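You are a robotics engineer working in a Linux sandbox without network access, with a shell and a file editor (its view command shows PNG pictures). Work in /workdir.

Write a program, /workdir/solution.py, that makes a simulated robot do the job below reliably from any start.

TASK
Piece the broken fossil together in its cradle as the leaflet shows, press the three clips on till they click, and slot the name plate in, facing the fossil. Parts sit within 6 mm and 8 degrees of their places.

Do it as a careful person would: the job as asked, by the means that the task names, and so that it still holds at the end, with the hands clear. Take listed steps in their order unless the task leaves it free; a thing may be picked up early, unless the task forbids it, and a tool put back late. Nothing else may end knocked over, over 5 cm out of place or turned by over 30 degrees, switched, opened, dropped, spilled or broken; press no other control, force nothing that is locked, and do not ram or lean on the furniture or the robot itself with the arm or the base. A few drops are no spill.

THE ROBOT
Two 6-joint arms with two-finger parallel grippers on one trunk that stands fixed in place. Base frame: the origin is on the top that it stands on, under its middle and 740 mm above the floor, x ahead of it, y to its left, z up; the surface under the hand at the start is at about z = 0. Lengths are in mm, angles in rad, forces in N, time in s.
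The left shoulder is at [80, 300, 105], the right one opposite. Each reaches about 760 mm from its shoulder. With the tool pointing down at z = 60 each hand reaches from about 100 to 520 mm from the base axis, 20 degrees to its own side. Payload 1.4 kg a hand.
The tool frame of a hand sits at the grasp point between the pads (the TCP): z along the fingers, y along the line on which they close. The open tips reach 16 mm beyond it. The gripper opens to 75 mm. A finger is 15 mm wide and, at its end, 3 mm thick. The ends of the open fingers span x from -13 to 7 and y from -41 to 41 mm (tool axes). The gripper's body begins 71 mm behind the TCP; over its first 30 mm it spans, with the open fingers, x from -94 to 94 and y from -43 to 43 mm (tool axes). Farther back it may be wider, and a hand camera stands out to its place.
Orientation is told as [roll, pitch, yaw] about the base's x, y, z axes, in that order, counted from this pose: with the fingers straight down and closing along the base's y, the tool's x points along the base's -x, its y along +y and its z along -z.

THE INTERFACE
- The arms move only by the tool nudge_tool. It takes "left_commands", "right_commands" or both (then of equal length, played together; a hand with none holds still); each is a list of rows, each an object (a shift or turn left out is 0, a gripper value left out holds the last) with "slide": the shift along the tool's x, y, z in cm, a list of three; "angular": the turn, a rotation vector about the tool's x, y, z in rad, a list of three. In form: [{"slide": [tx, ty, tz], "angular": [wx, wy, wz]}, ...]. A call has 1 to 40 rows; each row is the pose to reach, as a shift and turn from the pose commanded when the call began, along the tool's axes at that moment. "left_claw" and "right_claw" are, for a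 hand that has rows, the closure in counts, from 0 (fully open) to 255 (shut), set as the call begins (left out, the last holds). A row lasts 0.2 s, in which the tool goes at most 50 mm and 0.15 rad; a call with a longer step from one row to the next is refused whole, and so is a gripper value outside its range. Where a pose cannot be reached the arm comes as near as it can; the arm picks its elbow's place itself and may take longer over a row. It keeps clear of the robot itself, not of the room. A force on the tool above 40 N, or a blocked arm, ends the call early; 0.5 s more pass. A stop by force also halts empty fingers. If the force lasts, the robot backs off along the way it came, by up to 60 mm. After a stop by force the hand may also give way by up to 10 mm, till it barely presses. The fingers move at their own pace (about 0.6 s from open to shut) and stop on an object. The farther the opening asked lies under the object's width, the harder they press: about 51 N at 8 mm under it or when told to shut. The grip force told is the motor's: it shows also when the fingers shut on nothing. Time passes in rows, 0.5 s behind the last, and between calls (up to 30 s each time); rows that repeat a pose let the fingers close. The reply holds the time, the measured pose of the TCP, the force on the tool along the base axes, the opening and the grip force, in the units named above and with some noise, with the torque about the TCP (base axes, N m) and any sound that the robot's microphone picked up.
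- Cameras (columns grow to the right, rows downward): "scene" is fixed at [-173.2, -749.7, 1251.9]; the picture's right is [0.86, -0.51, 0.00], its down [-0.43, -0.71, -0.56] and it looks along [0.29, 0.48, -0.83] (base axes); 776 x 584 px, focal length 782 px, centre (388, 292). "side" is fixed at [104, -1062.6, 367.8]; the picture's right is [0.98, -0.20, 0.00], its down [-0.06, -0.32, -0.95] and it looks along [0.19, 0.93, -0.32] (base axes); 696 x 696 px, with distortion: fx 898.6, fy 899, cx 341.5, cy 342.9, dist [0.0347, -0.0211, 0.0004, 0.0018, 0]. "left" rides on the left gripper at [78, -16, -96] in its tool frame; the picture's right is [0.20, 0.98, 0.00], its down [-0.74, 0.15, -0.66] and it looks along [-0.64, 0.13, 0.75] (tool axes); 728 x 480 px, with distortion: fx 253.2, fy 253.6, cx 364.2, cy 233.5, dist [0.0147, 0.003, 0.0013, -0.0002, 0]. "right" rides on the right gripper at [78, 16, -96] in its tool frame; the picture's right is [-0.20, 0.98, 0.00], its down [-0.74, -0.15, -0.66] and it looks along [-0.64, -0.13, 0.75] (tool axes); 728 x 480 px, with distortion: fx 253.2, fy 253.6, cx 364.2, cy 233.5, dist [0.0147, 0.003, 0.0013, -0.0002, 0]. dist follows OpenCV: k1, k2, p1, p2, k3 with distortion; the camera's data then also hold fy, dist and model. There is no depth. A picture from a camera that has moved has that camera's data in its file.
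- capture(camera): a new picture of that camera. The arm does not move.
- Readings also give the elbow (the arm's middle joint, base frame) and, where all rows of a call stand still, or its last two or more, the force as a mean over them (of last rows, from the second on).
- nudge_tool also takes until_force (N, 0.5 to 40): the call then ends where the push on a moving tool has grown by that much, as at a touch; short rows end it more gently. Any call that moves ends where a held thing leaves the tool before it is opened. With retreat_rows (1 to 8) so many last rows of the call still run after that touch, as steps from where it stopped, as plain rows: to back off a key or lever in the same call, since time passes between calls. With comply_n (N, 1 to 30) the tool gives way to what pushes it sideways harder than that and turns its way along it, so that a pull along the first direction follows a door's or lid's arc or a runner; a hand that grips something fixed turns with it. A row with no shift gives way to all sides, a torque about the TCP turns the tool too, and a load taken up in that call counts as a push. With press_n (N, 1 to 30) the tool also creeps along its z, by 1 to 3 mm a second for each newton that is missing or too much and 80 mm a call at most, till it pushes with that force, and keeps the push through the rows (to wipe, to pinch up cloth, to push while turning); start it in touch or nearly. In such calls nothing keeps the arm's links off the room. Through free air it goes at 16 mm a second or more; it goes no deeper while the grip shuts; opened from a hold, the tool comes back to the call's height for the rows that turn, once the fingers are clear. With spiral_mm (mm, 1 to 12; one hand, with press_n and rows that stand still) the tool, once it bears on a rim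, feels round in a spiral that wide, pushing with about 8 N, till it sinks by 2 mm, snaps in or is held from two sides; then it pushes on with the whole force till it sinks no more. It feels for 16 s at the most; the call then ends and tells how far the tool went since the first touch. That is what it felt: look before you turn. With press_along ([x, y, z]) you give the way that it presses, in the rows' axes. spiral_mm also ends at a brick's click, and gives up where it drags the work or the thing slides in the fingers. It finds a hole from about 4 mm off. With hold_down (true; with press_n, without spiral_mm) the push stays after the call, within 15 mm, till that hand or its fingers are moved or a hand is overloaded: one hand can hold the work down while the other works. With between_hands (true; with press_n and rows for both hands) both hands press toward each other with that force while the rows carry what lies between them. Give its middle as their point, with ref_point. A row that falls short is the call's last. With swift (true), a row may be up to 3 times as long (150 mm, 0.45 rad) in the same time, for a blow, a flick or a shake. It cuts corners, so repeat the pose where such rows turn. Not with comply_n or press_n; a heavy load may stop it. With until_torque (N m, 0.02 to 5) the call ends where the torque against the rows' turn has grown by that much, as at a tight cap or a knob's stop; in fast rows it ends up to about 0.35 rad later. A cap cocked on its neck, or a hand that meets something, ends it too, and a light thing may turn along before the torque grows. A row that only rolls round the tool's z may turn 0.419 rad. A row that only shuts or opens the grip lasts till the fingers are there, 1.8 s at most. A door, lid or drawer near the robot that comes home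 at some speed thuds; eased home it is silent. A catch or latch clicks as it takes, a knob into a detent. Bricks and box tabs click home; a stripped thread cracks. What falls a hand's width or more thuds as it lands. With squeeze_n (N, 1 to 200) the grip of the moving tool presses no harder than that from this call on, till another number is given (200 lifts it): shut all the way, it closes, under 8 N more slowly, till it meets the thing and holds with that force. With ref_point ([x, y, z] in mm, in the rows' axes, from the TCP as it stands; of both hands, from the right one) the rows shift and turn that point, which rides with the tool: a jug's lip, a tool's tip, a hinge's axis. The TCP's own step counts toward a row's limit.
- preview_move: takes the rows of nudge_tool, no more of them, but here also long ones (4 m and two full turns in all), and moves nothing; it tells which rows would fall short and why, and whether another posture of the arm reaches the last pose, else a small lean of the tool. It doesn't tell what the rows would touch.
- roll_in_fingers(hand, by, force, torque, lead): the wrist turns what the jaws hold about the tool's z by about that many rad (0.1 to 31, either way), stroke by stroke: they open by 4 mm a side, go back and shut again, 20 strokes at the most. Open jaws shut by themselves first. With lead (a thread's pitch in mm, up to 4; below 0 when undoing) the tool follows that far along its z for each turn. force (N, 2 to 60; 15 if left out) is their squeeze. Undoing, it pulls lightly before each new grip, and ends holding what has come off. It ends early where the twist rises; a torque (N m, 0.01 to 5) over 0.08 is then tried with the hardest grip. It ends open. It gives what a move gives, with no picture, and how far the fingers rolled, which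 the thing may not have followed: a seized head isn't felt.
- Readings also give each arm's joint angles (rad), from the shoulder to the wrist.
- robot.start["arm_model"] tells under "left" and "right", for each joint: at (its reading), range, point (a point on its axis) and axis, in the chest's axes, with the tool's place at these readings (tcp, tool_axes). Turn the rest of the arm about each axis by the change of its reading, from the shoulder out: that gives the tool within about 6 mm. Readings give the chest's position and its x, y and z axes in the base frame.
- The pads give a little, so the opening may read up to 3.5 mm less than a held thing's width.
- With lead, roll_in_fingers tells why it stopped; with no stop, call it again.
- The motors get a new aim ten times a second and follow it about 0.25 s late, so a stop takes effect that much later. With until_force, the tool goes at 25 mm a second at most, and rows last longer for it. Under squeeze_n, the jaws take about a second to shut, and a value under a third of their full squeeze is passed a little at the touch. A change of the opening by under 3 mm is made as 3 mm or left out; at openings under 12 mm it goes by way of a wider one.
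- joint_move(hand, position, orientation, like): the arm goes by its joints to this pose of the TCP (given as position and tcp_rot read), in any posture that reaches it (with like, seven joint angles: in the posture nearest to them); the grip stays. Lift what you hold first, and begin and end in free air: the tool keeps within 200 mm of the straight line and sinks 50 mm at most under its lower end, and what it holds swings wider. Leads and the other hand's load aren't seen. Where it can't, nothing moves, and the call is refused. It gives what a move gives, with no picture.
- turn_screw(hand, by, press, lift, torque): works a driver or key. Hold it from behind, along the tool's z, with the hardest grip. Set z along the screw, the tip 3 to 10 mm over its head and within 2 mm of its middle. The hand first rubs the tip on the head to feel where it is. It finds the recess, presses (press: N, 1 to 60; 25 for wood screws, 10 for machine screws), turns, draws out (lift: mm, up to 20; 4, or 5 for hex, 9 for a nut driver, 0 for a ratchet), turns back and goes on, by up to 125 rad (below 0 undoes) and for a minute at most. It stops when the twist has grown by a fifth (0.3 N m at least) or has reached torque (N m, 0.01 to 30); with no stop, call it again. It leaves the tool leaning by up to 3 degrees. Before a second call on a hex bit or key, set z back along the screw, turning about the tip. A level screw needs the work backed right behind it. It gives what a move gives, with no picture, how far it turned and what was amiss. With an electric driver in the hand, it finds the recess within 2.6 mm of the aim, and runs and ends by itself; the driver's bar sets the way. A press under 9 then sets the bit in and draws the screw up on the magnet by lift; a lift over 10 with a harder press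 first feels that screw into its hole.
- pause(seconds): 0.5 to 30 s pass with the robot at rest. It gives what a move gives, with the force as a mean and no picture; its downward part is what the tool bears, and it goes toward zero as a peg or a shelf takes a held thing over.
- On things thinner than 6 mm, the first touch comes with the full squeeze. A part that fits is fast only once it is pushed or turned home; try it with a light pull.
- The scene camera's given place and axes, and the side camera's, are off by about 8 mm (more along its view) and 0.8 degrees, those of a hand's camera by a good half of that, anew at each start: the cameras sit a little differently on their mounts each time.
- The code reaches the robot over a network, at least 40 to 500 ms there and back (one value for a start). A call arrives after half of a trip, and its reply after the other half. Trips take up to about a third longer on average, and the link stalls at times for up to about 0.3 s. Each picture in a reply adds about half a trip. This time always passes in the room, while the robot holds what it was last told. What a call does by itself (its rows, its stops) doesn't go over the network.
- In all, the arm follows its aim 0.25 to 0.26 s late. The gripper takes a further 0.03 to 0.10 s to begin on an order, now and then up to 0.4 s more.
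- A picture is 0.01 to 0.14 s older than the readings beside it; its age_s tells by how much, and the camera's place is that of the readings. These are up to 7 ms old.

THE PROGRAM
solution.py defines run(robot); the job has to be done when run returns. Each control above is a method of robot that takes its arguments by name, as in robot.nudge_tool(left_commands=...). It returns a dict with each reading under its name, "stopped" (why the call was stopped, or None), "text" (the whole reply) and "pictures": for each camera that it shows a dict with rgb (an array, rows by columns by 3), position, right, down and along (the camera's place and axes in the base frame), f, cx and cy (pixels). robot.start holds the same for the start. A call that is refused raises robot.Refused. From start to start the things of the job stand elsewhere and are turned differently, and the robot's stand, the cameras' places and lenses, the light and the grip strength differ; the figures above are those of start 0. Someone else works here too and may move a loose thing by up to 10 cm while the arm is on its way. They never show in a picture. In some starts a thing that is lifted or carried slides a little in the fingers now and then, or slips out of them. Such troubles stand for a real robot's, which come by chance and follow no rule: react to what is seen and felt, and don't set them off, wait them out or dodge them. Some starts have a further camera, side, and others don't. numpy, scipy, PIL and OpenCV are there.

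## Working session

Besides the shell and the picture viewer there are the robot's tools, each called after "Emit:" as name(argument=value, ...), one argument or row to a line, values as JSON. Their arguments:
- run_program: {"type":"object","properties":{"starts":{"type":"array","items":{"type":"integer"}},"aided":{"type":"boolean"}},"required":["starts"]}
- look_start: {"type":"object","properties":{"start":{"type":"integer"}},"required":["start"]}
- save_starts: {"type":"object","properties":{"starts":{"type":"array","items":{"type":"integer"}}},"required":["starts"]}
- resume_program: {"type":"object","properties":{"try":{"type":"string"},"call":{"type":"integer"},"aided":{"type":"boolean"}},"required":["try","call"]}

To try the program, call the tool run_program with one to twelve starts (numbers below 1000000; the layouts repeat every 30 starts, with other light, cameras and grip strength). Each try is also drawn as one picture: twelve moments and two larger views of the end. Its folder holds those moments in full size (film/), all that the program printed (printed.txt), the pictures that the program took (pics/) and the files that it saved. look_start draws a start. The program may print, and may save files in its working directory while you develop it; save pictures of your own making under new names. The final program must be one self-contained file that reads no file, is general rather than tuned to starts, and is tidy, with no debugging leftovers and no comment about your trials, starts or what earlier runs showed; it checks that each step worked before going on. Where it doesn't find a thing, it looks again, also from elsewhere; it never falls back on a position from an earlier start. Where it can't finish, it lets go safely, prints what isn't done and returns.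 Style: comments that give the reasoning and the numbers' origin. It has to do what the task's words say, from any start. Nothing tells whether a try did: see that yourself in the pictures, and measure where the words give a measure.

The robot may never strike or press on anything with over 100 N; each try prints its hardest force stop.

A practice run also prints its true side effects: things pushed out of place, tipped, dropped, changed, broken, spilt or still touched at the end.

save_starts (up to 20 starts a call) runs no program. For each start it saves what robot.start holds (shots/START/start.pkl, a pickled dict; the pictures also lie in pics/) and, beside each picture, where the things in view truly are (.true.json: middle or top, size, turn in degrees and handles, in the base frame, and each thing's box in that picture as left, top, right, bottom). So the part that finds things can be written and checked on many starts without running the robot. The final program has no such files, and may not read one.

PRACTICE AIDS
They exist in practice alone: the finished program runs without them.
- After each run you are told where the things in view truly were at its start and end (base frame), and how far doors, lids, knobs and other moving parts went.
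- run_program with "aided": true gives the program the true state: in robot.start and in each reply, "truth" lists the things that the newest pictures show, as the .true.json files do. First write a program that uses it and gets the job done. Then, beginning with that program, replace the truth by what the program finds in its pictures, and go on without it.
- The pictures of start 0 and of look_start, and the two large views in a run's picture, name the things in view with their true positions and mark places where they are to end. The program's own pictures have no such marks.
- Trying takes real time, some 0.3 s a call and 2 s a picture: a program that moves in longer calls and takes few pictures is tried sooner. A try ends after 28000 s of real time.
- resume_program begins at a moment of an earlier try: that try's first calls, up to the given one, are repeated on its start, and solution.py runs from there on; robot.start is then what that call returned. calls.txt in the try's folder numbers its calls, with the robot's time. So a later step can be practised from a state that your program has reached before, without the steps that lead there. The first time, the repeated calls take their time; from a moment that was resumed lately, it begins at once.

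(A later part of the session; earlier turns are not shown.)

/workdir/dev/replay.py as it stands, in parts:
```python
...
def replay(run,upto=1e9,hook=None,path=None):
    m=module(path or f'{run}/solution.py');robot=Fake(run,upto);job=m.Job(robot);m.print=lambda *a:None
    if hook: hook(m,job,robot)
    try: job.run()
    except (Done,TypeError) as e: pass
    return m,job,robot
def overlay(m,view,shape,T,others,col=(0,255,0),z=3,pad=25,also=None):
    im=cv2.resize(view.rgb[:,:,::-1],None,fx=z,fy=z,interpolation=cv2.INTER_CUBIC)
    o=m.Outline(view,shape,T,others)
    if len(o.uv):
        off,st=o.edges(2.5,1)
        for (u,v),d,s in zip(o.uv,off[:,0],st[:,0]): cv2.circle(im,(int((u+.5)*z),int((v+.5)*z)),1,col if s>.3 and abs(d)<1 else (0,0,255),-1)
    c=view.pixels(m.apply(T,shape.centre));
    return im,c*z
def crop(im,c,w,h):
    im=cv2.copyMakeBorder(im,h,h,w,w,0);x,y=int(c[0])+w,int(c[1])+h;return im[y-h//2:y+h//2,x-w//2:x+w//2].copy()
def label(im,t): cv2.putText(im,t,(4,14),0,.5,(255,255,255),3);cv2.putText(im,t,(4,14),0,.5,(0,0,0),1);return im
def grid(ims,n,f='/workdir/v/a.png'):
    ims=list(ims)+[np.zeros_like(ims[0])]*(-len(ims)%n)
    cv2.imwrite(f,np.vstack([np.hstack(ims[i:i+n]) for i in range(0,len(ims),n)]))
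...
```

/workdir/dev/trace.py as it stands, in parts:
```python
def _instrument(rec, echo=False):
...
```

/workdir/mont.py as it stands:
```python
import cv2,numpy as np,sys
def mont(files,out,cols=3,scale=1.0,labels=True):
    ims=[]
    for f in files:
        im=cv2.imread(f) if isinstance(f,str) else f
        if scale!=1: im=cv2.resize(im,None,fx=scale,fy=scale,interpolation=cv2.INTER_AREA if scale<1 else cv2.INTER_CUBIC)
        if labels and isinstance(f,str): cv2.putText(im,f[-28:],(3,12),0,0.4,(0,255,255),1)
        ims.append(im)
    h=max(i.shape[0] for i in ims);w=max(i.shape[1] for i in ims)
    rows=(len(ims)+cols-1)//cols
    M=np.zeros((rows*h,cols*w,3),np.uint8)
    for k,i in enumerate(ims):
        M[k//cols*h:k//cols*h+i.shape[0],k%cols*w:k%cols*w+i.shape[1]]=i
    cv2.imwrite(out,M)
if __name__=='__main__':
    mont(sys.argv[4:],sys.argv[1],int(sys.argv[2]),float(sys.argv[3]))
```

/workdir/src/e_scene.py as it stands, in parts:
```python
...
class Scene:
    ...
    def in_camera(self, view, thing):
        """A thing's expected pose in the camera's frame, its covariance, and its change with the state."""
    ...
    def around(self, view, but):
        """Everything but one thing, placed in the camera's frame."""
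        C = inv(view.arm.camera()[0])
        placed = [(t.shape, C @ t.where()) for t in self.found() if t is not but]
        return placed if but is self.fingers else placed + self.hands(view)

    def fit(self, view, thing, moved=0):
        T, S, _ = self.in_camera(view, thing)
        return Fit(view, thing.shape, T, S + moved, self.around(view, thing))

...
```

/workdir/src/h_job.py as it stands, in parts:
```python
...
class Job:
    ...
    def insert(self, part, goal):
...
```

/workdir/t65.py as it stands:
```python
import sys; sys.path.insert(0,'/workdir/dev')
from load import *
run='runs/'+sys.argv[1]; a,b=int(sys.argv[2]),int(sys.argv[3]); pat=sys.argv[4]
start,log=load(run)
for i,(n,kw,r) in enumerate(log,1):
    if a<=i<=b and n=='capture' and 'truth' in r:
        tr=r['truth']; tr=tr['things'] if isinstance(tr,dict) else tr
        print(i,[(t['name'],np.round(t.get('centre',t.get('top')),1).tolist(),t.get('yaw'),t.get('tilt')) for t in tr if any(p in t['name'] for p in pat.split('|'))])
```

Emit:
run_program(
  starts=[98,66,97,100,76,91],
  aided=true,
)

```text
start 98: the program ran to its end; ended at 879 s after 426 calls; force stops 0; side effects: none; picture: runs/025_start98/film.png
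truly, at the start (base frame, mm): fossil cradle middle [238.0, -143.0, 18.0], turned 167.0 degrees; fossil piece middle [135.0, 130.0, 16.0], turned -114.0 degrees; fossil piece middle [202.0, -382.0, 20.0], turned -105.0 degrees; fossil piece middle [329.0, 197.0, 20.0], turned -114.0 degrees; fossil piece middle [198.0, 112.0, 20.0], turned -98.0 degrees; fossil piece middle [354.0, -346.0, 20.0], turned 35.0 degrees; fossil piece middle [135.0, 242.0, 11.0], turned 12.0 degrees; fossil piece middle [324.0, 89.0, 20.0], turned 64.0 degrees; fossil piece middle [283.0, -374.0, 20.0], turned -61.0 degrees; fossil piece middle [211.0, 222.0, 20.0], turned 161.0 degrees; name plate middle [387.0, -473.0, 32.0], turned -85.0 degrees; bridge clip middle [210.0, -447.0, 15.0], turned -94.0 degrees; bridge clip middle [285.0, -553.0, 21.0], turned -13.0 degrees; bridge clip middle [311.0, -444.0, 15.0], turned -119.0 degrees; clip board middle [288.0, -430.0, 9.0], turned -85.0 degrees; shard board middle [280.0, 165.0, 6.0], turned -90.0 degrees
truly, at the end (base frame, mm): fossil cradle middle [238.0, -143.0, 18.0], turned 167.0 degrees; fossil piece middle [356.0, -162.0, 37.0], turned 167.0 degrees; fossil piece middle [329.0, -155.0, 37.0], turned 167.0 degrees; fossil piece middle [299.0, -149.0, 37.0], turned 167.0 degrees; fossil piece middle [266.0, -141.0, 37.0], turned 167.0 degrees; fossil piece middle [241.0, -135.0, 37.0], turned 167.0 degrees; fossil piece middle [208.0, -127.0, 37.0], turned 167.0 degrees; fossil piece middle [176.0, -121.0, 37.0], turned 167.0 degrees; fossil piece middle [149.0, -115.0, 37.0], turned 168.0 degrees; fossil piece middle [120.0, -107.0, 37.0], turned 168.0 degrees; name plate middle [226.0, -196.0, 49.0], turned 167.0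 degrees; bridge clip middle [331.0, -156.0, 42.0], turned -12.0 degrees; bridge clip middle [149.0, -114.0, 42.0], turned 167.0 degrees; bridge clip middle [240.0, -135.0, 42.0], turned -12.0 degrees; clip board middle [287.0, -430.0, 9.0], turned -85.0 degrees; shard board middle [280.0, 165.0, 6.0], turned -90.0 degrees
37 Trying again: the piece 1 from the wide end is not where it was.
250 Trying again: the piece 9 from the wide end is not where it was.
252 Trying again: no room for the fingers at the piece 9 from the wide end.
254 Trying again: no room for the fingers at the piece 9 from the wide end.
426 The fossil is mounted.

start 66: the program ran to its end; ended at 925 s after 436 calls; force stops 0; side effects: none; picture: runs/025_start66/film.png
truly, at the start (base frame, mm): fossil cradle middle [315.0, -97.0, 18.0], turned 177.0 degrees; fossil piece middle [221.0, 205.0, 20.0], turned -48.0 degrees; fossil piece middle [197.0, -457.0, 11.0], turned -99.0 degrees; fossil piece middle [364.0, 296.0, 20.0], turned -134.0 degrees; fossil piece middle [236.0, 265.0, 20.0], turned 8.0 degrees; fossil piece middle [433.0, -274.0, 20.0], turned -7.0 degrees; fossil piece middle [258.0, 350.0, 20.0], turned -158.0 degrees; fossil piece middle [397.0, 197.0, 21.0], turned 54.0 degrees; fossil piece middle [308.0, -286.0, 20.0], turned -145.0 degrees; fossil piece middle [307.0, 226.0, 20.0], turned -24.0 degrees; name plate middle [430.0, -376.0, 32.0], turned -89.0 degrees; bridge clip middle [341.0, -404.0, 15.0], turned -73.0 degrees; bridge clip middle [269.0, -447.0, 21.0], turned 12.0 degrees; bridge clip middle [202.0, -243.0, 21.0], turned -149.0 degrees; shard board middle [310.0, 279.0, 6.0], turned -96.0 degrees; clip board middle [334.0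, -327.0, 9.0], turned -89.0 degrees
truly, at the end (base frame, mm): fossil cradle middle [315.0, -97.0, 18.0], turned 177.0 degrees; fossil piece middle [432.0, -94.0, 37.0], turned 177.0 degrees; fossil piece middle [404.0, -93.0, 37.0], turned 178.0 degrees; fossil piece middle [372.0, -93.0, 37.0], turned 177.0 degrees; fossil piece middle [339.0, -91.0, 37.0], turned 177.0 degrees; fossil piece middle [313.0, -88.0, 37.0], turned 177.0 degrees; fossil piece middle [280.0, -87.0, 37.0], turned 177.0 degrees; fossil piece middle [249.0, -84.0, 37.0], turned 177.0 degrees; fossil piece middle [222.0, -85.0, 37.0], turned 177.0 degrees; fossil piece middle [191.0, -82.0, 37.0], turned 177.0 degrees; name plate middle [311.0, -152.0, 49.0], turned 177.0 degrees; bridge clip middle [408.0, -94.0, 42.0], turned 177.0 degrees; bridge clip middle [222.0, -84.0, 42.0], turned 177.0 degrees; bridge clip middle [315.0, -89.0, 42.0], turned -3.0 degrees; shard board middle [310.0, 279.0, 6.0], turned -96.0 degrees; clip board middle [334.0, -327.0, 9.0], turned -89.0 degrees
346 Trying again: no room for the fingers at the clip 2.
436 The fossil is mounted.

start 97: the program ran to its end; ended at 880 s after 465 calls; force stops 0; side effects: none; picture: runs/025_start97/film.png
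truly, at the start (base frame, mm): fossil cradle middle [385.0, -128.0, 18.0], turned -96.0 degrees; fossil piece middle [275.0, 252.0, 20.0], turned -94.0 degrees; fossil piece middle [234.0, -357.0, 20.0], turned 60.0 degrees; fossil piece middle [437.0, 246.0, 20.0], turned 0.0 degrees; fossil piece middle [258.0, 117.0, 20.0], turned 20.0 degrees; fossil piece middle [412.0, -371.0, 20.0], turned -69.0 degrees; fossil piece middle [222.0, 270.0, 20.0], turned -178.0 degrees; fossil piece middle [411.0, 133.0, 20.0], turned 73.0 degrees; fossil piece middle [330.0, -375.0, 20.0], turned -63.0 degrees; fossil piece middle [343.0, 220.0, 20.0], turned -20.0 degrees; name plate middle [432.0, -476.0, 32.0], turned -87.0 degrees; bridge clip middle [230.0, -515.0, 21.0], turned -55.0 degrees; bridge clip middle [354.0, -434.0, 15.0], turned 86.0 degrees; bridge clip middle [391.0, -520.0, 21.0], turned -159.0 degrees; shard board middle [321.0, 188.0, 6.0], turned -98.0 degrees; clip board middle [335.0, -432.0, 9.0], turned -87.0 degrees
truly, at the end (base frame, mm): fossil cradle middle [385.0, -128.0, 18.0], turned -96.0 degrees; fossil piece middle [391.0, -8.0, 37.0], turned -96.0 degrees; fossil piece middle [387.0, -37.0, 37.0], turned -96.0 degrees; fossil piece middle [385.0, -66.0, 37.0], turned -96.0 degrees; fossil piece middle [380.0, -101.0, 37.0], turned -96.0 degrees; fossil piece middle [377.0, -127.0, 37.0], turned -96.0 degrees; fossil piece middle [373.0, -161.0, 37.0], turned -97.0 degrees; fossil piece middle [369.0, -192.0, 37.0], turned -96.0 degrees; fossil piece middle [368.0, -219.0, 37.0], turned -96.0 degrees; fossil piece middle [364.0, -250.0, 37.0], turned -96.0 degrees; name plate middle [440.0, -134.0, 49.0], turned -96.0 degrees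; bridge clip middle [377.0, -127.0, 42.0], turned 84.0 degrees; bridge clip middle [387.0, -35.0, 42.0], turned 84.0 degrees; bridge clip middle [367.0, -219.0, 42.0], turned -97.0 degrees; clip board middle [335.0, -432.0, 9.0], turned -87.0 degrees; shard board middle [321.0, 188.0, 6.0], turned -98.0 degrees
465 The fossil is mounted.

start 100: the program ran to its end; ended at 912 s after 501 calls; force stops 0; side effects: none; picture: runs/025_start100/film.png
truly, at the start (base frame, mm): fossil cradle middle [286.0, -215.0, 18.0], turned -4.0 degrees; fossil piece middle [403.0, 204.0, 20.0], turned 5.0 degrees; fossil piece middle [223.0, -447.0, 20.0], turned -95.0 degrees; fossil piece middle [341.0, 236.0, 20.0], turned 12.0 degrees; fossil piece middle [235.0, 77.0, 20.0], turned 15.0 degrees; fossil piece middle [404.0, -371.0, 20.0], turned -69.0 degrees; fossil piece middle [226.0, 199.0, 20.0], turned -154.0 degrees; fossil piece middle [324.0, 75.0, 21.0], turned -2.0 degrees; fossil piece middle [305.0, -368.0, 20.0], turned 118.0 degrees; fossil piece middle [340.0, 169.0, 20.0], turned 140.0 degrees; name plate middle [423.0, -477.0, 32.0], turned -87.0 degrees; bridge clip middle [232.0, -527.0, 21.0], turned 7.0 degrees; bridge clip middle [291.0, -479.0, 25.0], turned -177.0 degrees; bridge clip middle [351.0, -519.0, 15.0], turned 93.0 degrees; clip board middle [326.0, -432.0, 9.0], turned -87.0 degrees; shard board middle [336.0, 158.0, 6.0], turned -86.0 degrees
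truly, at the end (base frame, mm): fossil cradle middle [286.0, -215.0, 18.0], turned -4.0 degrees; fossil piece middle [165.0, -214.0, 37.0], turned -4.0 degrees; fossil piece middle [193.0, -217.0, 37.0], turned -4.0 degrees; fossil piece middle [223.0, -219.0, 37.0], turned -4.0 degrees; fossil piece middle [257.0, -220.0, 37.0], turned -4.0 degrees; fossil piece middle [284.0, -223.0, 37.0], turned -4.0 degrees; fossil piece middle [318.0, -225.0, 37.0], turned -3.0 degrees; fossil piece middle [350.0, -228.0, 37.0], turned -5.0 degrees; fossil piece middle [377.0, -229.0, 37.0], turned -4.0 degrees; fossil piece middle [408.0, -231.0, 37.0], turned -4.0 degrees; name plate middle [291.0, -160.0, 54.0], turned -3.0 degrees; bridge clip middle [378.0, -229.0, 42.0], turned -4.0 degrees; bridge clip middle [285.0, -223.0, 42.0], turned 176.0 degrees; bridge clip middle [192.0, -217.0, 42.0], turned -4.0 degrees; clip board middle [326.0, -432.0, 9.0], turned -87.0 degrees; shard board middle [336.0, 158.0, 6.0], turned -86.0 degrees
501 The fossil is mounted.

start 76: the program ran to its end; ended at 702 s after 391 calls; force stops 0; side effects: none; picture: runs/025_start76/film.png
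truly, at the start (base frame, mm): fossil cradle middle [301.0, 19.0, 18.0], turned 13.0 degrees; fossil piece middle [328.0, 207.0, 20.0], turned -79.0 degrees; fossil piece middle [263.0, -264.0, 20.0], turned 125.0 degrees; fossil piece middle [281.0, 269.0, 20.0], turned 114.0 degrees; fossil piece middle [263.0, 196.0, 20.0], turned 172.0 degrees; fossil piece middle [410.0, -301.0, 20.0], turned -77.0 degrees; fossil piece middle [234.0, 336.0, 20.0], turned -98.0 degrees; fossil piece middle [415.0, 180.0, 20.0], turned 87.0 degrees; fossil piece middle [326.0, -312.0, 20.0], turned -54.0 degrees; fossil piece middle [343.0, 280.0, 20.0], turned 41.0 degrees; name plate middle [415.0, -408.0, 32.0], turned -95.0 degrees; bridge clip middle [192.0, -400.0, 21.0], turned -158.0 degrees; bridge clip middle [284.0, -393.0, 25.0], turned 175.0 degrees; bridge clip middle [365.0, -400.0, 15.0], turned 20.0 degrees; shard board middle [328.0, 260.0, 6.0], turned -91.0 degrees; clip board middle [325.0, -350.0, 9.0], turned -95.0 degrees
truly, at the end (base frame, mm): fossil cradle middle [301.0, 19.0, 18.0], turned 13.0 degrees; fossil piece middle [186.0, -17.0, 37.0], turned 13.0 degrees; fossil piece middle [214.0, -10.0, 37.0], turned 13.0 degrees; fossil piece middle [244.0, -4.0, 37.0], turned 13.0 degrees; fossil piece middle [277.0, 5.0, 37.0], turned 14.0 degrees; fossil piece middle [302.0, 10.0, 37.0], turned 13.0 degrees; fossil piece middle [336.0, 18.0, 37.0], turned 14.0 degrees; fossil piece middle [367.0, 26.0, 37.0], turned 13.0 degrees; fossil piece middle [393.0, 33.0, 37.0], turned 13.0 degrees; fossil piece middle [423.0, 40.0, 37.0], turned 13.0 degrees; name plate middle [289.0, 72.0, 49.0], turned 13.0 degrees; bridge clip middle [303.0,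 11.0, 42.0], turned 13.0 degrees; bridge clip middle [393.0, 33.0, 42.0], turned 13.0 degrees; bridge clip middle [213.0, -11.0, 42.0], turned -167.0 degrees; clip board middle [325.0, -350.0, 9.0], turned -95.0 degrees; shard board middle [328.0, 260.0, 6.0], turned -91.0 degrees
391 The fossil is mounted.

start 91: the program ran to its end; ended at 805 s after 411 calls; force stops 0; side effects: none; picture: runs/025_start91/film.png
truly, at the start (base frame, mm): fossil cradle middle [302.0, -71.0, 18.0], turned -161.0 degrees; fossil piece middle [308.0, 198.0, 20.0], turned -18.0 degrees; fossil piece middle [234.0, -334.0, 20.0], turned -136.0 degrees; fossil piece middle [409.0, 276.0, 20.0], turned -58.0 degrees; fossil piece middle [240.0, 182.0, 20.0], turned -101.0 degrees; fossil piece middle [428.0, -297.0, 20.0], turned -100.0 degrees; fossil piece middle [223.0, 265.0, 20.0], turned 93.0 degrees; fossil piece middle [426.0, 197.0, 21.0], turned 94.0 degrees; fossil piece middle [304.0, -356.0, 20.0], turned 113.0 degrees; fossil piece middle [328.0, 281.0, 20.0], turned -107.0 degrees; name plate middle [425.0, -385.0, 32.0], turned -90.0 degrees; bridge clip middle [403.0, -206.0, 6.0], turned 88.0 degrees; bridge clip middle [310.0, -441.0, 21.0], turned 5.0 degrees; bridge clip middle [236.0, -473.0, 6.0], turned 74.0 degrees; clip board middle [330.0, -335.0, 9.0], turned -90.0 degrees; shard board middle [325.0, 230.0, 6.0], turned -93.0 degrees
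truly, at the end (base frame, mm): fossil cradle middle [302.0, -71.0, 18.0], turned -161.0 degrees; fossil piece middle [414.0, -23.0, 37.0], turned -161.0 degrees; fossil piece middle [385.0, -32.0, 37.0], turned -161.0 degrees; fossil piece middle [357.0, -42.0, 37.0], turned -161.0 degrees; fossil piece middle [325.0, -55.0, 37.0], turned -161.0 degrees; fossil piece middle [299.0, -63.0, 37.0], turned -162.0 degrees; fossil piece middle [267.0, -75.0, 37.0], turned -161.0 degrees; fossil piece middle [237.0, -85.0, 37.0], turned -161.0 degrees; fossil piece middle [211.0, -94.0, 37.0], turned -161.0 degrees; fossil piece middle [182.0, -103.0, 37.0], turned -161.0 degrees; name plate middle [320.0, -123.0, 49.0], turned -160.0 degrees; bridge clip middle [299.0, -63.0, 42.0], turned 19.0 degrees; bridge clip middle [211.0, -94.0, 42.0], turned -160.0 degrees; bridge clip middle [387.0, -32.0, 42.0], turned 19.0 degrees; clip board middle [330.0, -335.0, 9.0], turned -90.0 degrees; shard board middle [325.0, 230.0, 6.0], turned -93.0 degrees
67 Trying again: the piece 2 from the wide end slipped out.
411 The fossil is mounted.
```

```bash
cd /workdir && n=$(grep -n "INSTALL name plate" runs/025_start100/trace.txt | cut -d: -f1); tail -n +$n runs/025_start100/trace.txt | grep -v "END\|see cradle" | cut -c1-150; python t65.py 025_start100 440 546 'name plate' | cut -c1-200
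```

```text
463 ==== INSTALL name plate t=839
463   HOME name plate False [-0.4 0.4 -83.1][154.8 -306.9 -17.2]
463 STEP ('home', 'right', '0.8', '[0.00 0.00 -1.00]', '[0.0 0.0 43.0]', '[288 -160 26]', 'tilt 0', 'daring', 0)
463 PICK name plate
466     see board True 0.89 0.89 L1012 [-0.0 0.1 -0.1][-0.8 0.1 -0.1] 
466     see name pla True 0.48 L371 [-0.4 0.0 -0.1][0.1 -0.7 0.1] 
467     settle miss [-0.5 -1.0 -0.5] [-3 1 1 -1 -1 -1]
468     see board True 0.89 0.89 L1118 [0.1 -0.0 0.0][0.1 -0.0 -0.1] 
468     see name pla True 0.53 L406 [0.1 -0.0 0.2][-0.1 0.2 -0.0] 
471     settle miss [1.9 0.2 3.4] [2 -4 -8 3 2 -3]
472   grasp off [-0.4 -0.2 0.1][0.1 1.8 -3.4] width 3.0 of 3.8
474     see name pla True 0.56 0.64 L322 [1.9 4.4 -0.7][-3.9 1.5 -1.4] inhand [1.9 4.4 -0.7][-3.9 1.5 -1.4]
474 STEP ('home', 'right', '0.4', '[0.08 -0.03 -1.00]', '[0.5 0.1 48.2]', '[288 -160 26]', 'tilt 0', 'daring', 0)
474 INSERT name plate
477     see name pla True 0.51 0.52 L324 [0.1 -0.2 0.0][0.1 0.2 0.1] inhand [0.1 -0.2 0.0][0.1 0.2 0.1]
477   OFFSET [0.3 0.4 -0.2][-1.1 3.7 47.3]
480     settle miss [-1.0 -0.6 0.4] [1 -3 2 2 -1 6]
481   OFFSET [-0.1 -0.0 0.4][-0.8 0.2 21.4]
483     settle miss [0.9 0.1 -0.6] [0 6 -4 1 -2 4]
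484   OFFSET [-0.2 0.0 0.2][0.9 0.3 12.4]
485     hop [0.2 -0.1 -0.1][0.6 1.3 5.3] F [1.5 0.7 4.3]
486     hop [0.4 -0.1 -0.3][0.1 0.7 5.0] F [2.3 1.6 7.1]
487   OFFSET [0.4 -0.1 -0.2][-0.2 1.0 5.0]
488     hop [0.5 -0.3 -0.1][-0.1 1.0 4.8] F [0.6 0.2 5.7]
489   OFFSET [0.5 -0.3 -0.0][-0.2 1.0 4.8]
490     press [3.0 -0.2 -2.0] miss [1.5 0.1 4.7] [-0.4 -0.7 0.3] F [-1.4 0.0 3.6] spare 0.54
491     press [-0.0 -0.0 -3.0] miss [0.4 0.8 4.7] [-0.5 -0.6 -0.0] F [0.4 0.3 6.1] spare 0.47
492     press [-3.0 0.2 -2.0] miss [-2.2 1.1 4.8] [-0.4 0.0 -0.1] F [1.8 -0.4 6.3] spare 0.39
493     press [-0.0 -0.0 -3.0] miss [0.6 0.4 4.8] [-0.5 -0.4 0.1] F [-0.3 0.3 5.5] spare 0.47
494     press [3.0 -0.2 -2.0] miss [2.9 0.3 4.7] [-0.3 -1.1 0.2] F [-2.7 0.1 3.7] spare 0.54
495     press [-0.0 -0.0 -3.0] miss [1.8 0.5 4.5] [-0.5 -0.8 0.1] F [-1.8 0.3 4.6] spare 0.47
495   SEAT True
495   ENTERED plate 3
498 ==== INSPECT 1
500     shows name pla True 0.68 L281 [-0.0 -0.2 2.2][1.3 -0.3 2.9]
500   HOME name plate True [0.0 0.0 0.0][-0.0 -0.0 -0.0]
501 PRINT The fossil is mounted.
501 CPU 101.210713504
440 [('name plate', [423.0, -478.0, 32.0], -87.0, 0)]
442 [('name plate', [423.0, -478.0, 32.0], -87.0, 0)]
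447 [('name plate', [423.0, -478.0, 32.0], -87.0, 0)]
450 [('name plate', [423.0, -478.0, 32.0], -87.0, 0)]
454 [('name plate', [423.0, -478.0, 32.0], -87.0, 0)]
456 [('name plate', [423.0, -478.0, 32.0], -87.0, 0)]
458 [('name plate', [423.0, -478.0, 32.0], -87.0, 0)]
466 [('name plate', [423.0, -478.0, 32.0], -87.0, 0)]
468 [('name plate', [423.0, -478.0, 32.0], -87.0, 0)]
474 [('name plate', [425.0, -478.0, 94.0], -87.0, 1)]
477 [('name plate', [290.0, -157.0, 98.0], -3.0, 4)]
481 [('name plate', [290.0, -160.0, 72.0], -3.0, 5)]
484 [('name plate', [292.0, -160.0, 63.0], -3.0, 5)]
487 [('name plate', [291.0, -160.0, 56.0], -3.0, 4)]
489 [('name plate', [291.0, -160.0, 56.0], -3.0, 4)]
500 [('name plate', [291.0, -160.0, 54.0], -3.0, 8)]
```

View /workdir/runs/025_start100/film.png

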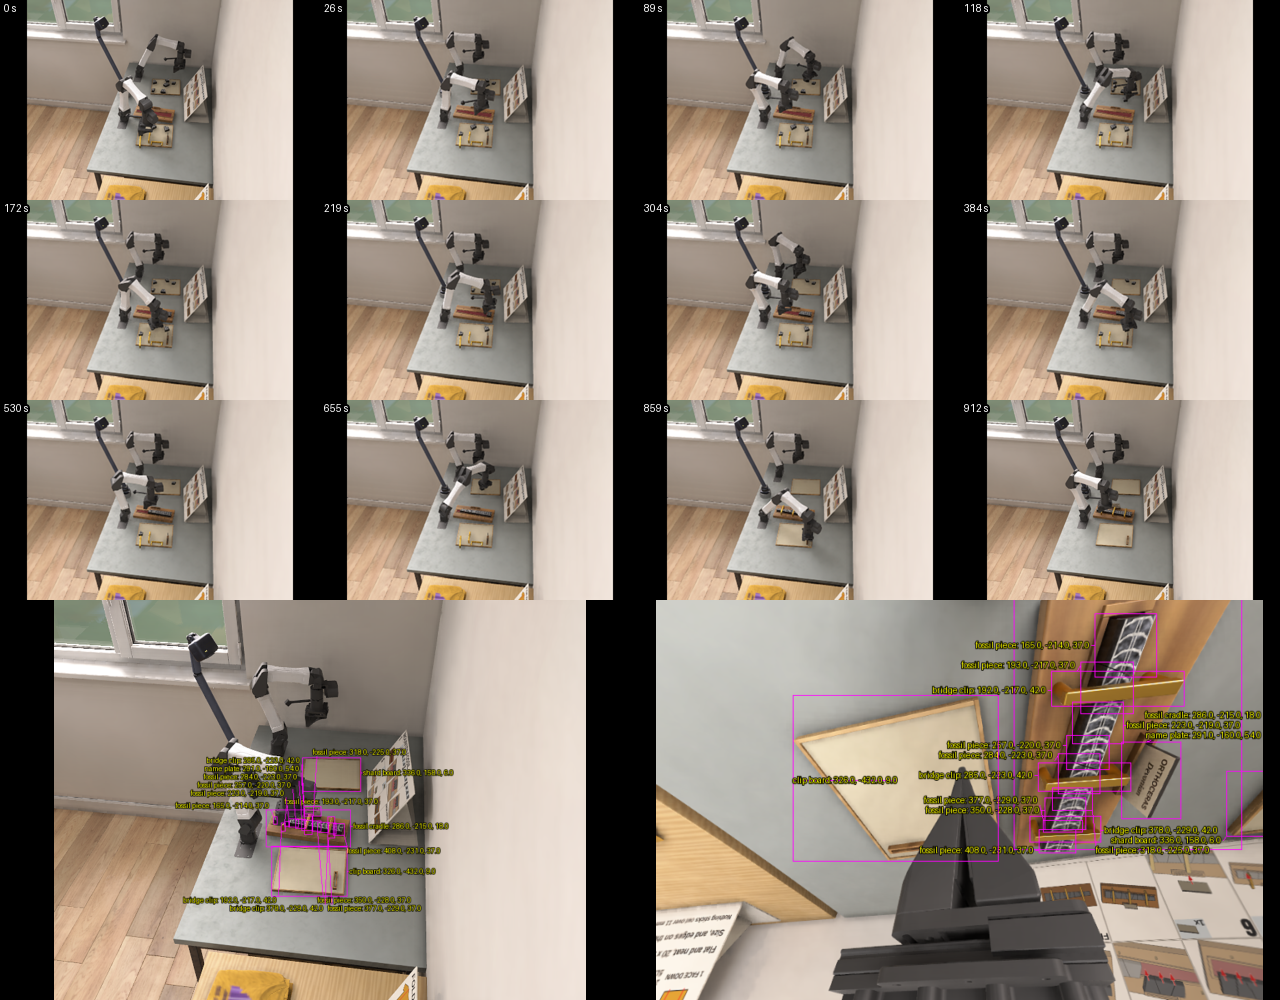

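```bash
cd /workdir && cat dev/replay.py; cat dev/states.py; cat dev/load.py; ls runs/025_start100/pics | tail -14; cat src/c_vision.py
```

```text
"""Replays a run with its own solution.py, and keeps a record of every fit that follow/confirm made."""
import sys,glob,pickle,importlib.util,copy,os,numpy as np,cv2
sys.path[:0]=['/workdir/dev','/workdir']
from mont import mont
np.set_printoptions(precision=2,suppress=True,linewidth=170)
def module(path):
    sp=importlib.util.spec_from_file_location('runsol',path);m=importlib.util.module_from_spec(sp);sp.loader.exec_module(m);return m
class Done(BaseException): pass
class Fake:
    class Refused(Exception): pass
    def __init__(s,run,upto=1e9):
        s.start,s.rec=pickle.load(open(f'{run}/rec.pkl','rb'));s.log=[];s.upto=upto
        for k,p in s.start['pictures'].items(): p['rgb']=cv2.imread(f'{run}/pics/000_{k}.png')[:,:,::-1].copy()
        files=iter(sorted((f for f in glob.glob(f'{run}/pics/*.png') if '/000_' not in f),key=lambda f:int(f.split('/')[-1].split('_')[0])))
        for n,kw,r in s.rec:
            for k,p in r['pictures'].items(): p['file']=next(files,None)
    def __getattr__(s,name):
        def call(**kw):
            if len(s.log)>=min(len(s.rec),s.upto): raise Done
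            n,k,r=s.rec[len(s.log)];s.log.append((n,k,r))
            assert n==name,(len(s.log),n,name)
            for p in r['pictures'].values(): s.file=p['file']
            return {**r,'pictures':{c:{**p,'rgb':cv2.imread(p['file'])[:,:,::-1].copy()} for c,p in r['pictures'].items()}}
        return call
def replay(run,upto=1e9,hook=None,path=None):
    m=module(path or f'{run}/solution.py');robot=Fake(run,upto);job=m.Job(robot);m.print=lambda *a:None
    if hook: hook(m,job,robot)
    try: job.run()
    except (Done,TypeError) as e: pass
    return m,job,robot
def overlay(m,view,shape,T,others,col=(0,255,0),z=3,pad=25,also=None):
    im=cv2.resize(view.rgb[:,:,::-1],None,fx=z,fy=z,interpolation=cv2.INTER_CUBIC)
    o=m.Outline(view,shape,T,others)
    if len(o.uv):
        off,st=o.edges(2.5,1)
        for (u,v),d,s in zip(o.uv,off[:,0],st[:,0]): cv2.circle(im,(int((u+.5)*z),int((v+.5)*z)),1,col if s>.3 and abs(d)<1 else (0,0,255),-1)
    c=view.pixels(m.apply(T,shape.centre));
    return im,c*z
def crop(im,c,w,h):
    im=cv2.copyMakeBorder(im,h,h,w,w,0);x,y=int(c[0])+w,int(c[1])+h;return im[y-h//2:y+h//2,x-w//2:x+w//2].copy()
def label(im,t): cv2.putText(im,t,(4,14),0,.5,(255,255,255),3);cv2.putText(im,t,(4,14),0,.5,(0,0,0),1);return im
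def grid(ims,n,f='/workdir/v/a.png'):
    ims=list(ims)+[np.zeros_like(ims[0])]*(-len(ims)%n)
    cv2.imwrite(f,np.vstack([np.hstack(ims[i:i+n]) for i in range(0,len(ims),n)]))
def show(run,calls,kinds=None,w=480,h=400,n=3,z=3,path=None):
    ims=[]
    def hook(m,job,robot):
        for name in ('follow','confirm'):
            def new(s,view,thing,*a,old=getattr(m.Scene,name)):
                r=old(s,view,thing,*a)
                if len(robot.log) in calls and (thing.kind in kinds if kinds else thing in s.parts) and thing.T is not None:
                    im,c=overlay(m,view,thing.shape,s.in_camera(view,thing)[0],s.around(view,thing),z=z)
                    if 0<c[0]<728*z and 0<c[1]<480*z: ims.append(label(crop(im,c,w,h),'%d %s %s'%(len(robot.log),thing.name[:8],r)))
                return r
            setattr(m.Scene,name,new)
    replay(run,max(calls),hook,path);grid(ims,n)
def whole(run,calls,kinds,box=(100,0,628,320),z=2,n=1,path=None):
    ims={}
    def hook(m,job,robot):
        for name in ('follow','confirm'):
            def new(s,view,thing,*a,old=getattr(m.Scene,name)):
                r=old(s,view,thing,*a)
                if len(robot.log) in calls:
                    im=cv2.resize(view.rgb[:,:,::-1],None,fx=z,fy=z,interpolation=cv2.INTER_CUBIC)
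                    for t in s.found():
                        if t.kind in kinds:
                            o=m.Outline(view,t.shape,s.in_camera(view,t)[0],s.around(view,t))
                            if len(o.uv):
                                off,st=o.edges(2.5,1)
                                for (u,v),d,q in zip(o.uv,off[:,0],st[:,0]): cv2.circle(im,(int((u+.5)*z),int((v+.5)*z)),1,(0,255,0) if q>.3 and abs(d)<1 else (0,0,255),-1)
                    ims[len(robot.log)]=label(im[box[1]*z:box[3]*z,box[0]*z:box[2]*z].copy(),str(len(robot.log)))
                return r
            setattr(m.Scene,name,new)
    replay(run,max(calls),hook,path);grid(list(ims.values()),n)
"""Dumps the job's state at each search_fallen call of a run, and loads it under the present code."""
import sys,pickle,glob,os,types
sys.path[:0]=['/workdir/dev','/workdir']
from replay import *
def shapes(m): return [m.CRADLE,m.BOARD,m.STAND,m.CLIP,m.PLATE,*m.PIECES]
def save(m,obj,f):
    ids={id(s):k for k,s in enumerate(shapes(m))}
    class P(pickle.Pickler):
        def persistent_id(s,o): return ids.get(id(o)) if isinstance(o,m.Shape) else None
    P(open(f,'wb')).dump(obj)
def restore(m,f):
    sys.modules['runsol']=m;sh=shapes(m)
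    class U(pickle.Unpickler):
        def persistent_load(s,k): return sh[k]
    scene,views,part,place,truth=U(open(f,'rb')).load()
    for v in views: v.image=cv2.GaussianBlur(v.rgb.astype(np.float32),(0,0),0.6);v.usable=np.ones(v.rgb.shape[:2],bool)
    return scene,views,part,place,truth
def dump(run):
    name=run.split('/')[-1]
    calls=[int(l.split()[0]) for l in open(run+'/trace.txt') if 'FALLEN' in l]
    if not calls: return
    def hook(m,job,robot):
        sys.modules['runsol']=m
        old=m.Scene.search_fallen
        def new(s,views,part,place):
            truth={}
            for n,k,r in robot.rec[max(0,len(robot.log)-7):len(robot.log)+60][::-1]:
                pass
            near=[t for n,k,r in robot.rec[max(0,len(robot.log)-6):len(robot.log)] if n=='capture' for t in r.get('truth',[])]
            ims=[v.image for v in views]
            for v in views: v.image=None
            save(m,(s,views,part,place,near),'/workdir/states/%s_%d.pkl'%(name,len(robot.log)))
            for v,i in zip(views,ims): v.image=i
            return old(s,views,part,place)
        m.Scene.search_fallen=new
        m._instrument(robot);m.print=lambda *a:None
    replay(run,max(calls),hook)
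if __name__=='__main__':
    os.makedirs('/workdir/states',exist_ok=True)
    for run in sys.argv[1:]:
        try: dump(run)
        except Exception as e: print(run,'ERR',repr(e)[:200])
        print(run,'done',flush=True)
import sys,glob,pickle,time,json;sys.path[:0]=['/workdir/dev','/workdir']
import build,numpy as np,cv2
from mont import mont
np.set_printoptions(precision=2,suppress=True,linewidth=170)
open('/tmp/sol.py','w').write(build.source());sys.path.insert(0,'/tmp')
import sol
from sol import *
def load(run):
    start,log=pickle.load(open(f'{run}/rec.pkl','rb'))
    for k,p in start['pictures'].items(): p['rgb']=cv2.imread(f'{run}/pics/000_{k}.png')[:,:,::-1].copy()
    files=iter(sorted((f for f in glob.glob(f'{run}/pics/*.png') if '/000_' not in f),key=lambda f:int(f.split('/')[-1].split('_')[0])))
    for n,kw,r in log:
        for k,p in r['pictures'].items(): p['file']=next(files,None)
    return start,log
def rgb(p): return {**p,'rgb':cv2.imread(p['file'])[:,:,::-1].copy()}
def survey_views(run,arms):
    start,log=load(run);last=start;V=[]
    for n,kw,r in log:
        if n=='capture': V.append(View(arms[kw['camera']=='right'],rgb(r['pictures'][kw['camera']]),{a:a.reading(last) for a in arms}))
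        else: last=r
    return V[:18]
def truth(run):
    s=int(run.split('start')[1])%30;th={}
    for f in sorted(glob.glob(f'/workdir/shots/{s}/pics/*.true.json')):
        for t in json.load(open(f))['things']: th[(t['name'],tuple(t['centre']))]=t
    return list(th.values())
523_right.json
523_right.png
526_right.json
526_right.png
530_right.json
530_right.png
533_right.json
533_right.png
536_right.json
536_right.png
538_right.json
538_right.png
550_right.json
550_right.png


# --------------------------------------------------------------------------------------- vision

GAMMA = 1.3  # blur moves an edge toward its dark side, unless the brightness is raised to about this power


def camera_pose(picture):
    u, _, v = np.linalg.svd(np.c_[picture["right"], picture["down"], picture["along"]])
    return pose(u @ v, picture["position"])


class View:
    """A hand camera's picture, with both arms' readings at that moment."""

    def __init__(self, arm, picture, readings):
        self.arm, self.rgb, self.readings = arm, np.asarray(picture["rgb"]), readings
        self.image = cv2.GaussianBlur(self.rgb.astype(np.float32), (0, 0), 0.6)
        self.focal = np.array([picture["f"], picture.get("fy", picture["f"])], float)
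        self.middle = np.array([picture["cx"], picture["cy"]], float)
        self.distortion = np.array(picture.get("dist", np.zeros(5)), float)
        # The picture's lowest third shows little but the gripper's body.
        self.size = np.array([self.rgb.shape[1], 0.66 * self.rgb.shape[0]])
        self.usable = np.ones(self.rgb.shape[:2], bool)  # the pixels at which an outline counts

    def pixels(self, points):
        """Projects points given in the camera's frame. Those behind it land outside the picture."""
        p = np.clip(points[..., :2] / np.maximum(points[..., 2:], 1e-3), -2, 2)
        x, y = p[..., 0], p[..., 1]
        k1, k2, p1, p2, k3 = self.distortion
        r = x * x + y * y
        g = 1 + r * (k1 + r * (k2 + r * k3))
        bent = np.stack([x * g + 2 * p1 * x * y + p2 * (r + 2 * x * x), y * g + p1 * (r + 2 * y * y) + 2 * p2 * x * y], -1)
        return bent * self.focal + self.middle

    def inside(self, uv, margin=3):
        return ((uv > margin) & (uv < self.size - 1 - margin)).all(-1)

    def paint(self, shapes, grow):
        """The pixels that the placed shapes cover, widened by `grow` pixels."""
        mask = np.zeros(self.rgb.shape[:2], np.uint8)
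        for shape, T in shapes:
            for hull in shape.hulls:
                corners = apply(T, hull)
                if corners[:, 2].min() > 15:
                    cv2.fillConvexPoly(mask, cv2.convexHull(self.pixels(corners).round().astype(np.int32)), 1)
        return cv2.dilate(mask, np.ones((2 * grow + 1, 2 * grow + 1), np.uint8)) > 0

    def lightness(self):
        """How light each pixel is beside the ground about it, once thin white lines are rubbed out."""
        light = self.image.max(2)
        small = cv2.resize(light, None, fx=0.125, fy=0.125, interpolation=cv2.INTER_AREA)
        ground = cv2.blur(cv2.morphologyEx(small, cv2.MORPH_CLOSE, np.ones((15, 15))), (5, 5))
        return cv2.erode(light, np.ones((5, 5))) / (1 + cv2.resize(ground, light.shape[::-1]))

    def flatten(self, picture, T, xs, ys):
        """Resamples a picture on a grid in the plane z = 0 of the pose T (camera's frame); 0 where unseen."""
        x, y = np.meshgrid(xs, ys)
        uv = self.pixels(apply(T, np.dstack([x, y, 0 * x]))).astype(np.float32)
        uv[~self.inside(uv, 0)] = -9
        return cv2.remap(picture, uv[..., 0], uv[..., 1], cv2.INTER_LINEAR)


class Outline:
    """Those edge points of a placed shape that should show in a view, with the change of colour
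    to be expected across each. `others` may hide them or lie behind them."""

    def __init__(self, view, shape, T, others):
        self.view = view
        eye = inv(T)[:3, 3]
        front = (shape.normals @ eye > shape.levels)[shape.faces]
        rim = front[:, 0] != front[:, 1]
        points = apply(T, shape.points)
        uv = view.pixels(points)
        i = np.flatnonzero(np.where(shape.smooth, rim, front.any(1)) & (points[:, 2] > 25) & (points[:, 2] < 480)
                           & view.inside(uv))
        i = i[view.usable[tuple(uv[i].astype(int).T[::-1])]]
        points, uv, steps = points[i], uv[i], shape.steps[i] @ T[:3, :3].T
        along = view.pixels(points + 0.05 * steps) - uv
        aside = unit(np.cross(points, steps)) * points[:, 2:] * (0.6 / view.focal[0])
        normal = unit(along)[:, ::-1] * [-1, 1]
        normal *= np.sign(((view.pixels(points + aside) - uv) * normal).sum(1))[:, None]
        # Rays 0.6 pixels to either side of each point tell what the edge parts. Two more, three times as
        # far out, stand for the lens's blur, which leaves little of a thin line.
        rays = np.vstack([points + k * aside for k in (1, -1, 3.3, -3.3)])
        depth, face = shape.cast(eye, rays @ T[:3, :3])
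        colour = np.where(np.isfinite(depth)[:, None], shape.colours[face], TABLE)
        faces = np.tile(shape.faces[i], (4, 1))
        own = np.isfinite(depth) & ((face[:, None] == faces).any(1)
                                    | np.tile(rim[i], 4) & (shape.owner[face] == shape.owner[faces[:, 0]]))
        for other, To in others:
            nearer, face = other.cast(inv(To)[:3, 3], rays @ To[:3, :3])
            hit = nearer < depth
            depth[hit], colour[hit], own[hit] = nearer[hit], other.colours[face[hit]], False
        own, depth = own.reshape(4, -1)[:2], depth.reshape(4, -1)[:2]
        a, b = colour.reshape(2, 2, -1, 3).mean(0) ** GAMMA
        contrast = (a - b) / (a + b)
        strong = np.linalg.norm(contrast, axis=1)
        keep = own.any(0) & (own | (depth > 0.985)).all(0) & (strong > 0.15)
        # A toppled piece turns a light face up and darkens the ground about it, so its rim may show only faintly.
        if shape in PIECES and (view.arm.camera()[0] @ T)[2, 2] < 0.8:
            contrast[~own.all(0)] *= 0.3
        self.points, self.uv, self.normal, self.contrast = points[keep], uv[keep], normal[keep], contrast[keep]
        # A point counts by the pixels that it stands for, and less where its edge is faint.
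        self.weight = (np.minimum(20 * np.linalg.norm(along, axis=1), 5) * np.clip(strong / 0.5, 0.5, 1))[keep]
        self.length = self.weight.sum()
        # Edges that run across most others count more: they alone hold a long thing along its length.
        common = (self.normal.T * self.weight) @ self.normal / (self.length + 1) + 0.1 * np.eye(2)
        self.weight = self.weight * (self.normal @ np.linalg.inv(common) * self.normal).sum(1)
        # How far each point moves along its normal as the pose changes.
        slope = np.stack([((view.pixels(self.points + 0.01 * T[:3, k]) - self.uv) * self.normal).sum(1) * 100
                          for k in range(3)], 1)
        self.slope = np.hstack([np.cross(shape.points[i][keep], slope), slope])
        # Light and blur also move edges by some 0.4 pixels: outward, unevenly so, and toward their dark side.
        outward = self.outward = own[1, keep] * 1.0 - own[0, keep]
        place = (self.uv - view.pixels(apply(T, shape.centre))) * T[2, 3] / (view.focal[0] * shape.radius)
        self.bias = 0.4 * np.c_[outward, outward[:, None] * place, np.sign(self.contrast.sum(1))]

    def edges(self, reach, most):
        """The `most` best matching edges within `reach` pixels of each point: offsets, and strengths of 0 to 1."""
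        s = np.arange(-reach - 1.5, reach + 1.51, 0.5)
        profile = 0
        for aside in (-1.2, 0, 1.2):
            at = (self.uv + aside * self.normal[:, ::-1] * [-1, 1])[:, None] + s[:, None] * self.normal[:, None]
            at = at.astype(np.float32)
            profile = profile + cv2.remap(self.view.image, at[..., 0], at[..., 1], cv2.INTER_LINEAR,
                                          borderMode=cv2.BORDER_REPLICATE) / 3
        profile = (profile + 10) ** GAMMA
        level = profile.mean(1, keepdims=True) if reach < 3 else cv2.blur(profile, (11, 1))[:, 2:-1]
        step = (profile[:, 3:] - profile[:, :-3]) / level
        # Hue counts three times as much as brightness, which shadows change too.
        mix = self.contrast + 8 * (self.contrast - self.contrast.mean(1, keepdims=True))
        match = np.einsum("nsc,nc->ns", step, mix) / (mix * self.contrast).sum(1)[:, None]
        a, b, c = match[:, :-2], match[:, 1:-1], match[:, 2:]
        peak = np.where((b >= a) & (b > c), b, 0)
        best = np.argsort(-peak, 1)[:, :most]
        a, b, c, peak = (np.take_along_axis(v, best, 1) for v in (a, b, c, peak))
        offset = s[best + 1] + 0.75 + np.clip(0.25 * (a - c) / np.minimum(a - 2 * b + c, -1e-9), -0.5, 0.5)
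        return offset, np.clip((peak - 0.08) / 0.35, 0, 1)


class Fit:
    """Fits a shape to a view's edges, from the expected pose T (camera's frame) with covariance S.

    Many starts drawn from S slide to their nearest edges at once, in ever tighter passes, so that a
    wrong edge nearby does not trap the fit. Gives the pose T, the information H about it, the length of
    outline in view (pixels) and the quality: the share of that length which lies on a matching edge."""

    def __init__(self, view, shape, T, S, others):
        self.T, self.H, self.length, self.quality = T, np.zeros((6, 6)), 0.0, 0.0
        scatter = np.linalg.cholesky(S)
        draws = np.random.default_rng(0).standard_normal((96, 6))
        draws[0] = 0
        for final in (False, False, False, True):
            outline = Outline(view, shape, self.T, others)
            self.length = outline.length
            if outline.length < 50:
                return
            doubt = 3 * np.percentile(np.linalg.norm(outline.slope @ scatter, axis=1), 80)
            final = final or doubt < 2.5
            reach = 2.5 if final else min(max(doubt, 4), 32)
            offset, strength = outline.edges(reach, 2 if final else 3 if reach < 12 else 5)
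            some = slice(None, None, 1 if final else 1 + len(offset) // 200)
            J = np.hstack([outline.slope, outline.bias]) if final else outline.slope[some]
            offset, strength, weight, n = offset[some], strength[some], outline.weight[some], J.shape[1]
            # Neighbouring pixels share their errors: 8 count as one reading, and there are 80 at the most.
            weight = weight * min(outline.length / 8, 80) / weight.sum()
            products = (J[:, :, None] * J[:, None, :]).reshape(-1, n * n)
            prior, so_far = block_diag(np.linalg.inv(S), np.eye(n - 6)), np.pad(change(T, self.T), (0, n - 6))
            x = np.zeros((1, n)) if final else draws[:24 if reach < 12 else 96] @ scatter.T
            for width in np.geomspace(reach / 2.5, max(0.8, reach / 10), 7):
                near = strength * np.exp(-0.5 * ((offset - (x @ J.T)[..., None]) / width) ** 2)
                held = near.max(2) * weight
                goal = offset[np.arange(len(J)), near.argmax(2)]
                H = (held @ products).reshape(-1, n, n) / (0.6 * width) ** 2
                pull = (held * goal) @ J / (0.6 * width) ** 2 - prior @ so_far
                x = np.linalg.solve(H + prior, pull[..., None])[..., 0]
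            best = np.argmax(3 * held.sum(1) - 0.5 * ((x + so_far) @ prior * (x + so_far)).sum(1))
            self.T, H = self.T @ delta(x[best]), H[best]
            if final:
                self.H = H[:6, :6] - H[:6, 6:] @ np.linalg.solve((H + prior)[6:, 6:], H[6:, :6])
                self.quality = held.sum() / weight.sum()
                return
            scatter = scatter * min(0.25, 8 / doubt)
```

```bash
cd /workdir && cat > t88.py <<'EOF'
import sys; sys.path.insert(0,'/workdir/dev')
from replay import *
run='runs/'+sys.argv[1]; calls=list(map(int,sys.argv[2:]))
ims=[]
def hook(m,job,robot):
    for name in ('follow','shows'):
        def new(s,view,thing,*a,old=getattr(m.Scene,name)):
            go=len(robot.log) in calls and thing is s.plate
            if go:
                im,c=overlay(m,view,thing.shape,s.fit(view,thing).T,s.around(view,thing),z=3); ims.append(label(crop(im,c,640,480),'%d tight fit'%len(robot.log)))
            r=old(s,view,thing,*a)
            if go:
                im,c=overlay(m,view,thing.shape,s.in_camera(view,thing)[0],s.around(view,thing),z=3); ims.append(label(crop(im,c,640,480),'%d after'%len(robot.log)))
            return r
        setattr(m.Scene,name,new)
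    m._instrument(robot); m.print=lambda *a:None
replay(run,max(calls),hook); grid(ims,2)
EOF
OMP_NUM_THREADS=1 python t88.py 025_start100 474 500
```

```text
(no output)
```

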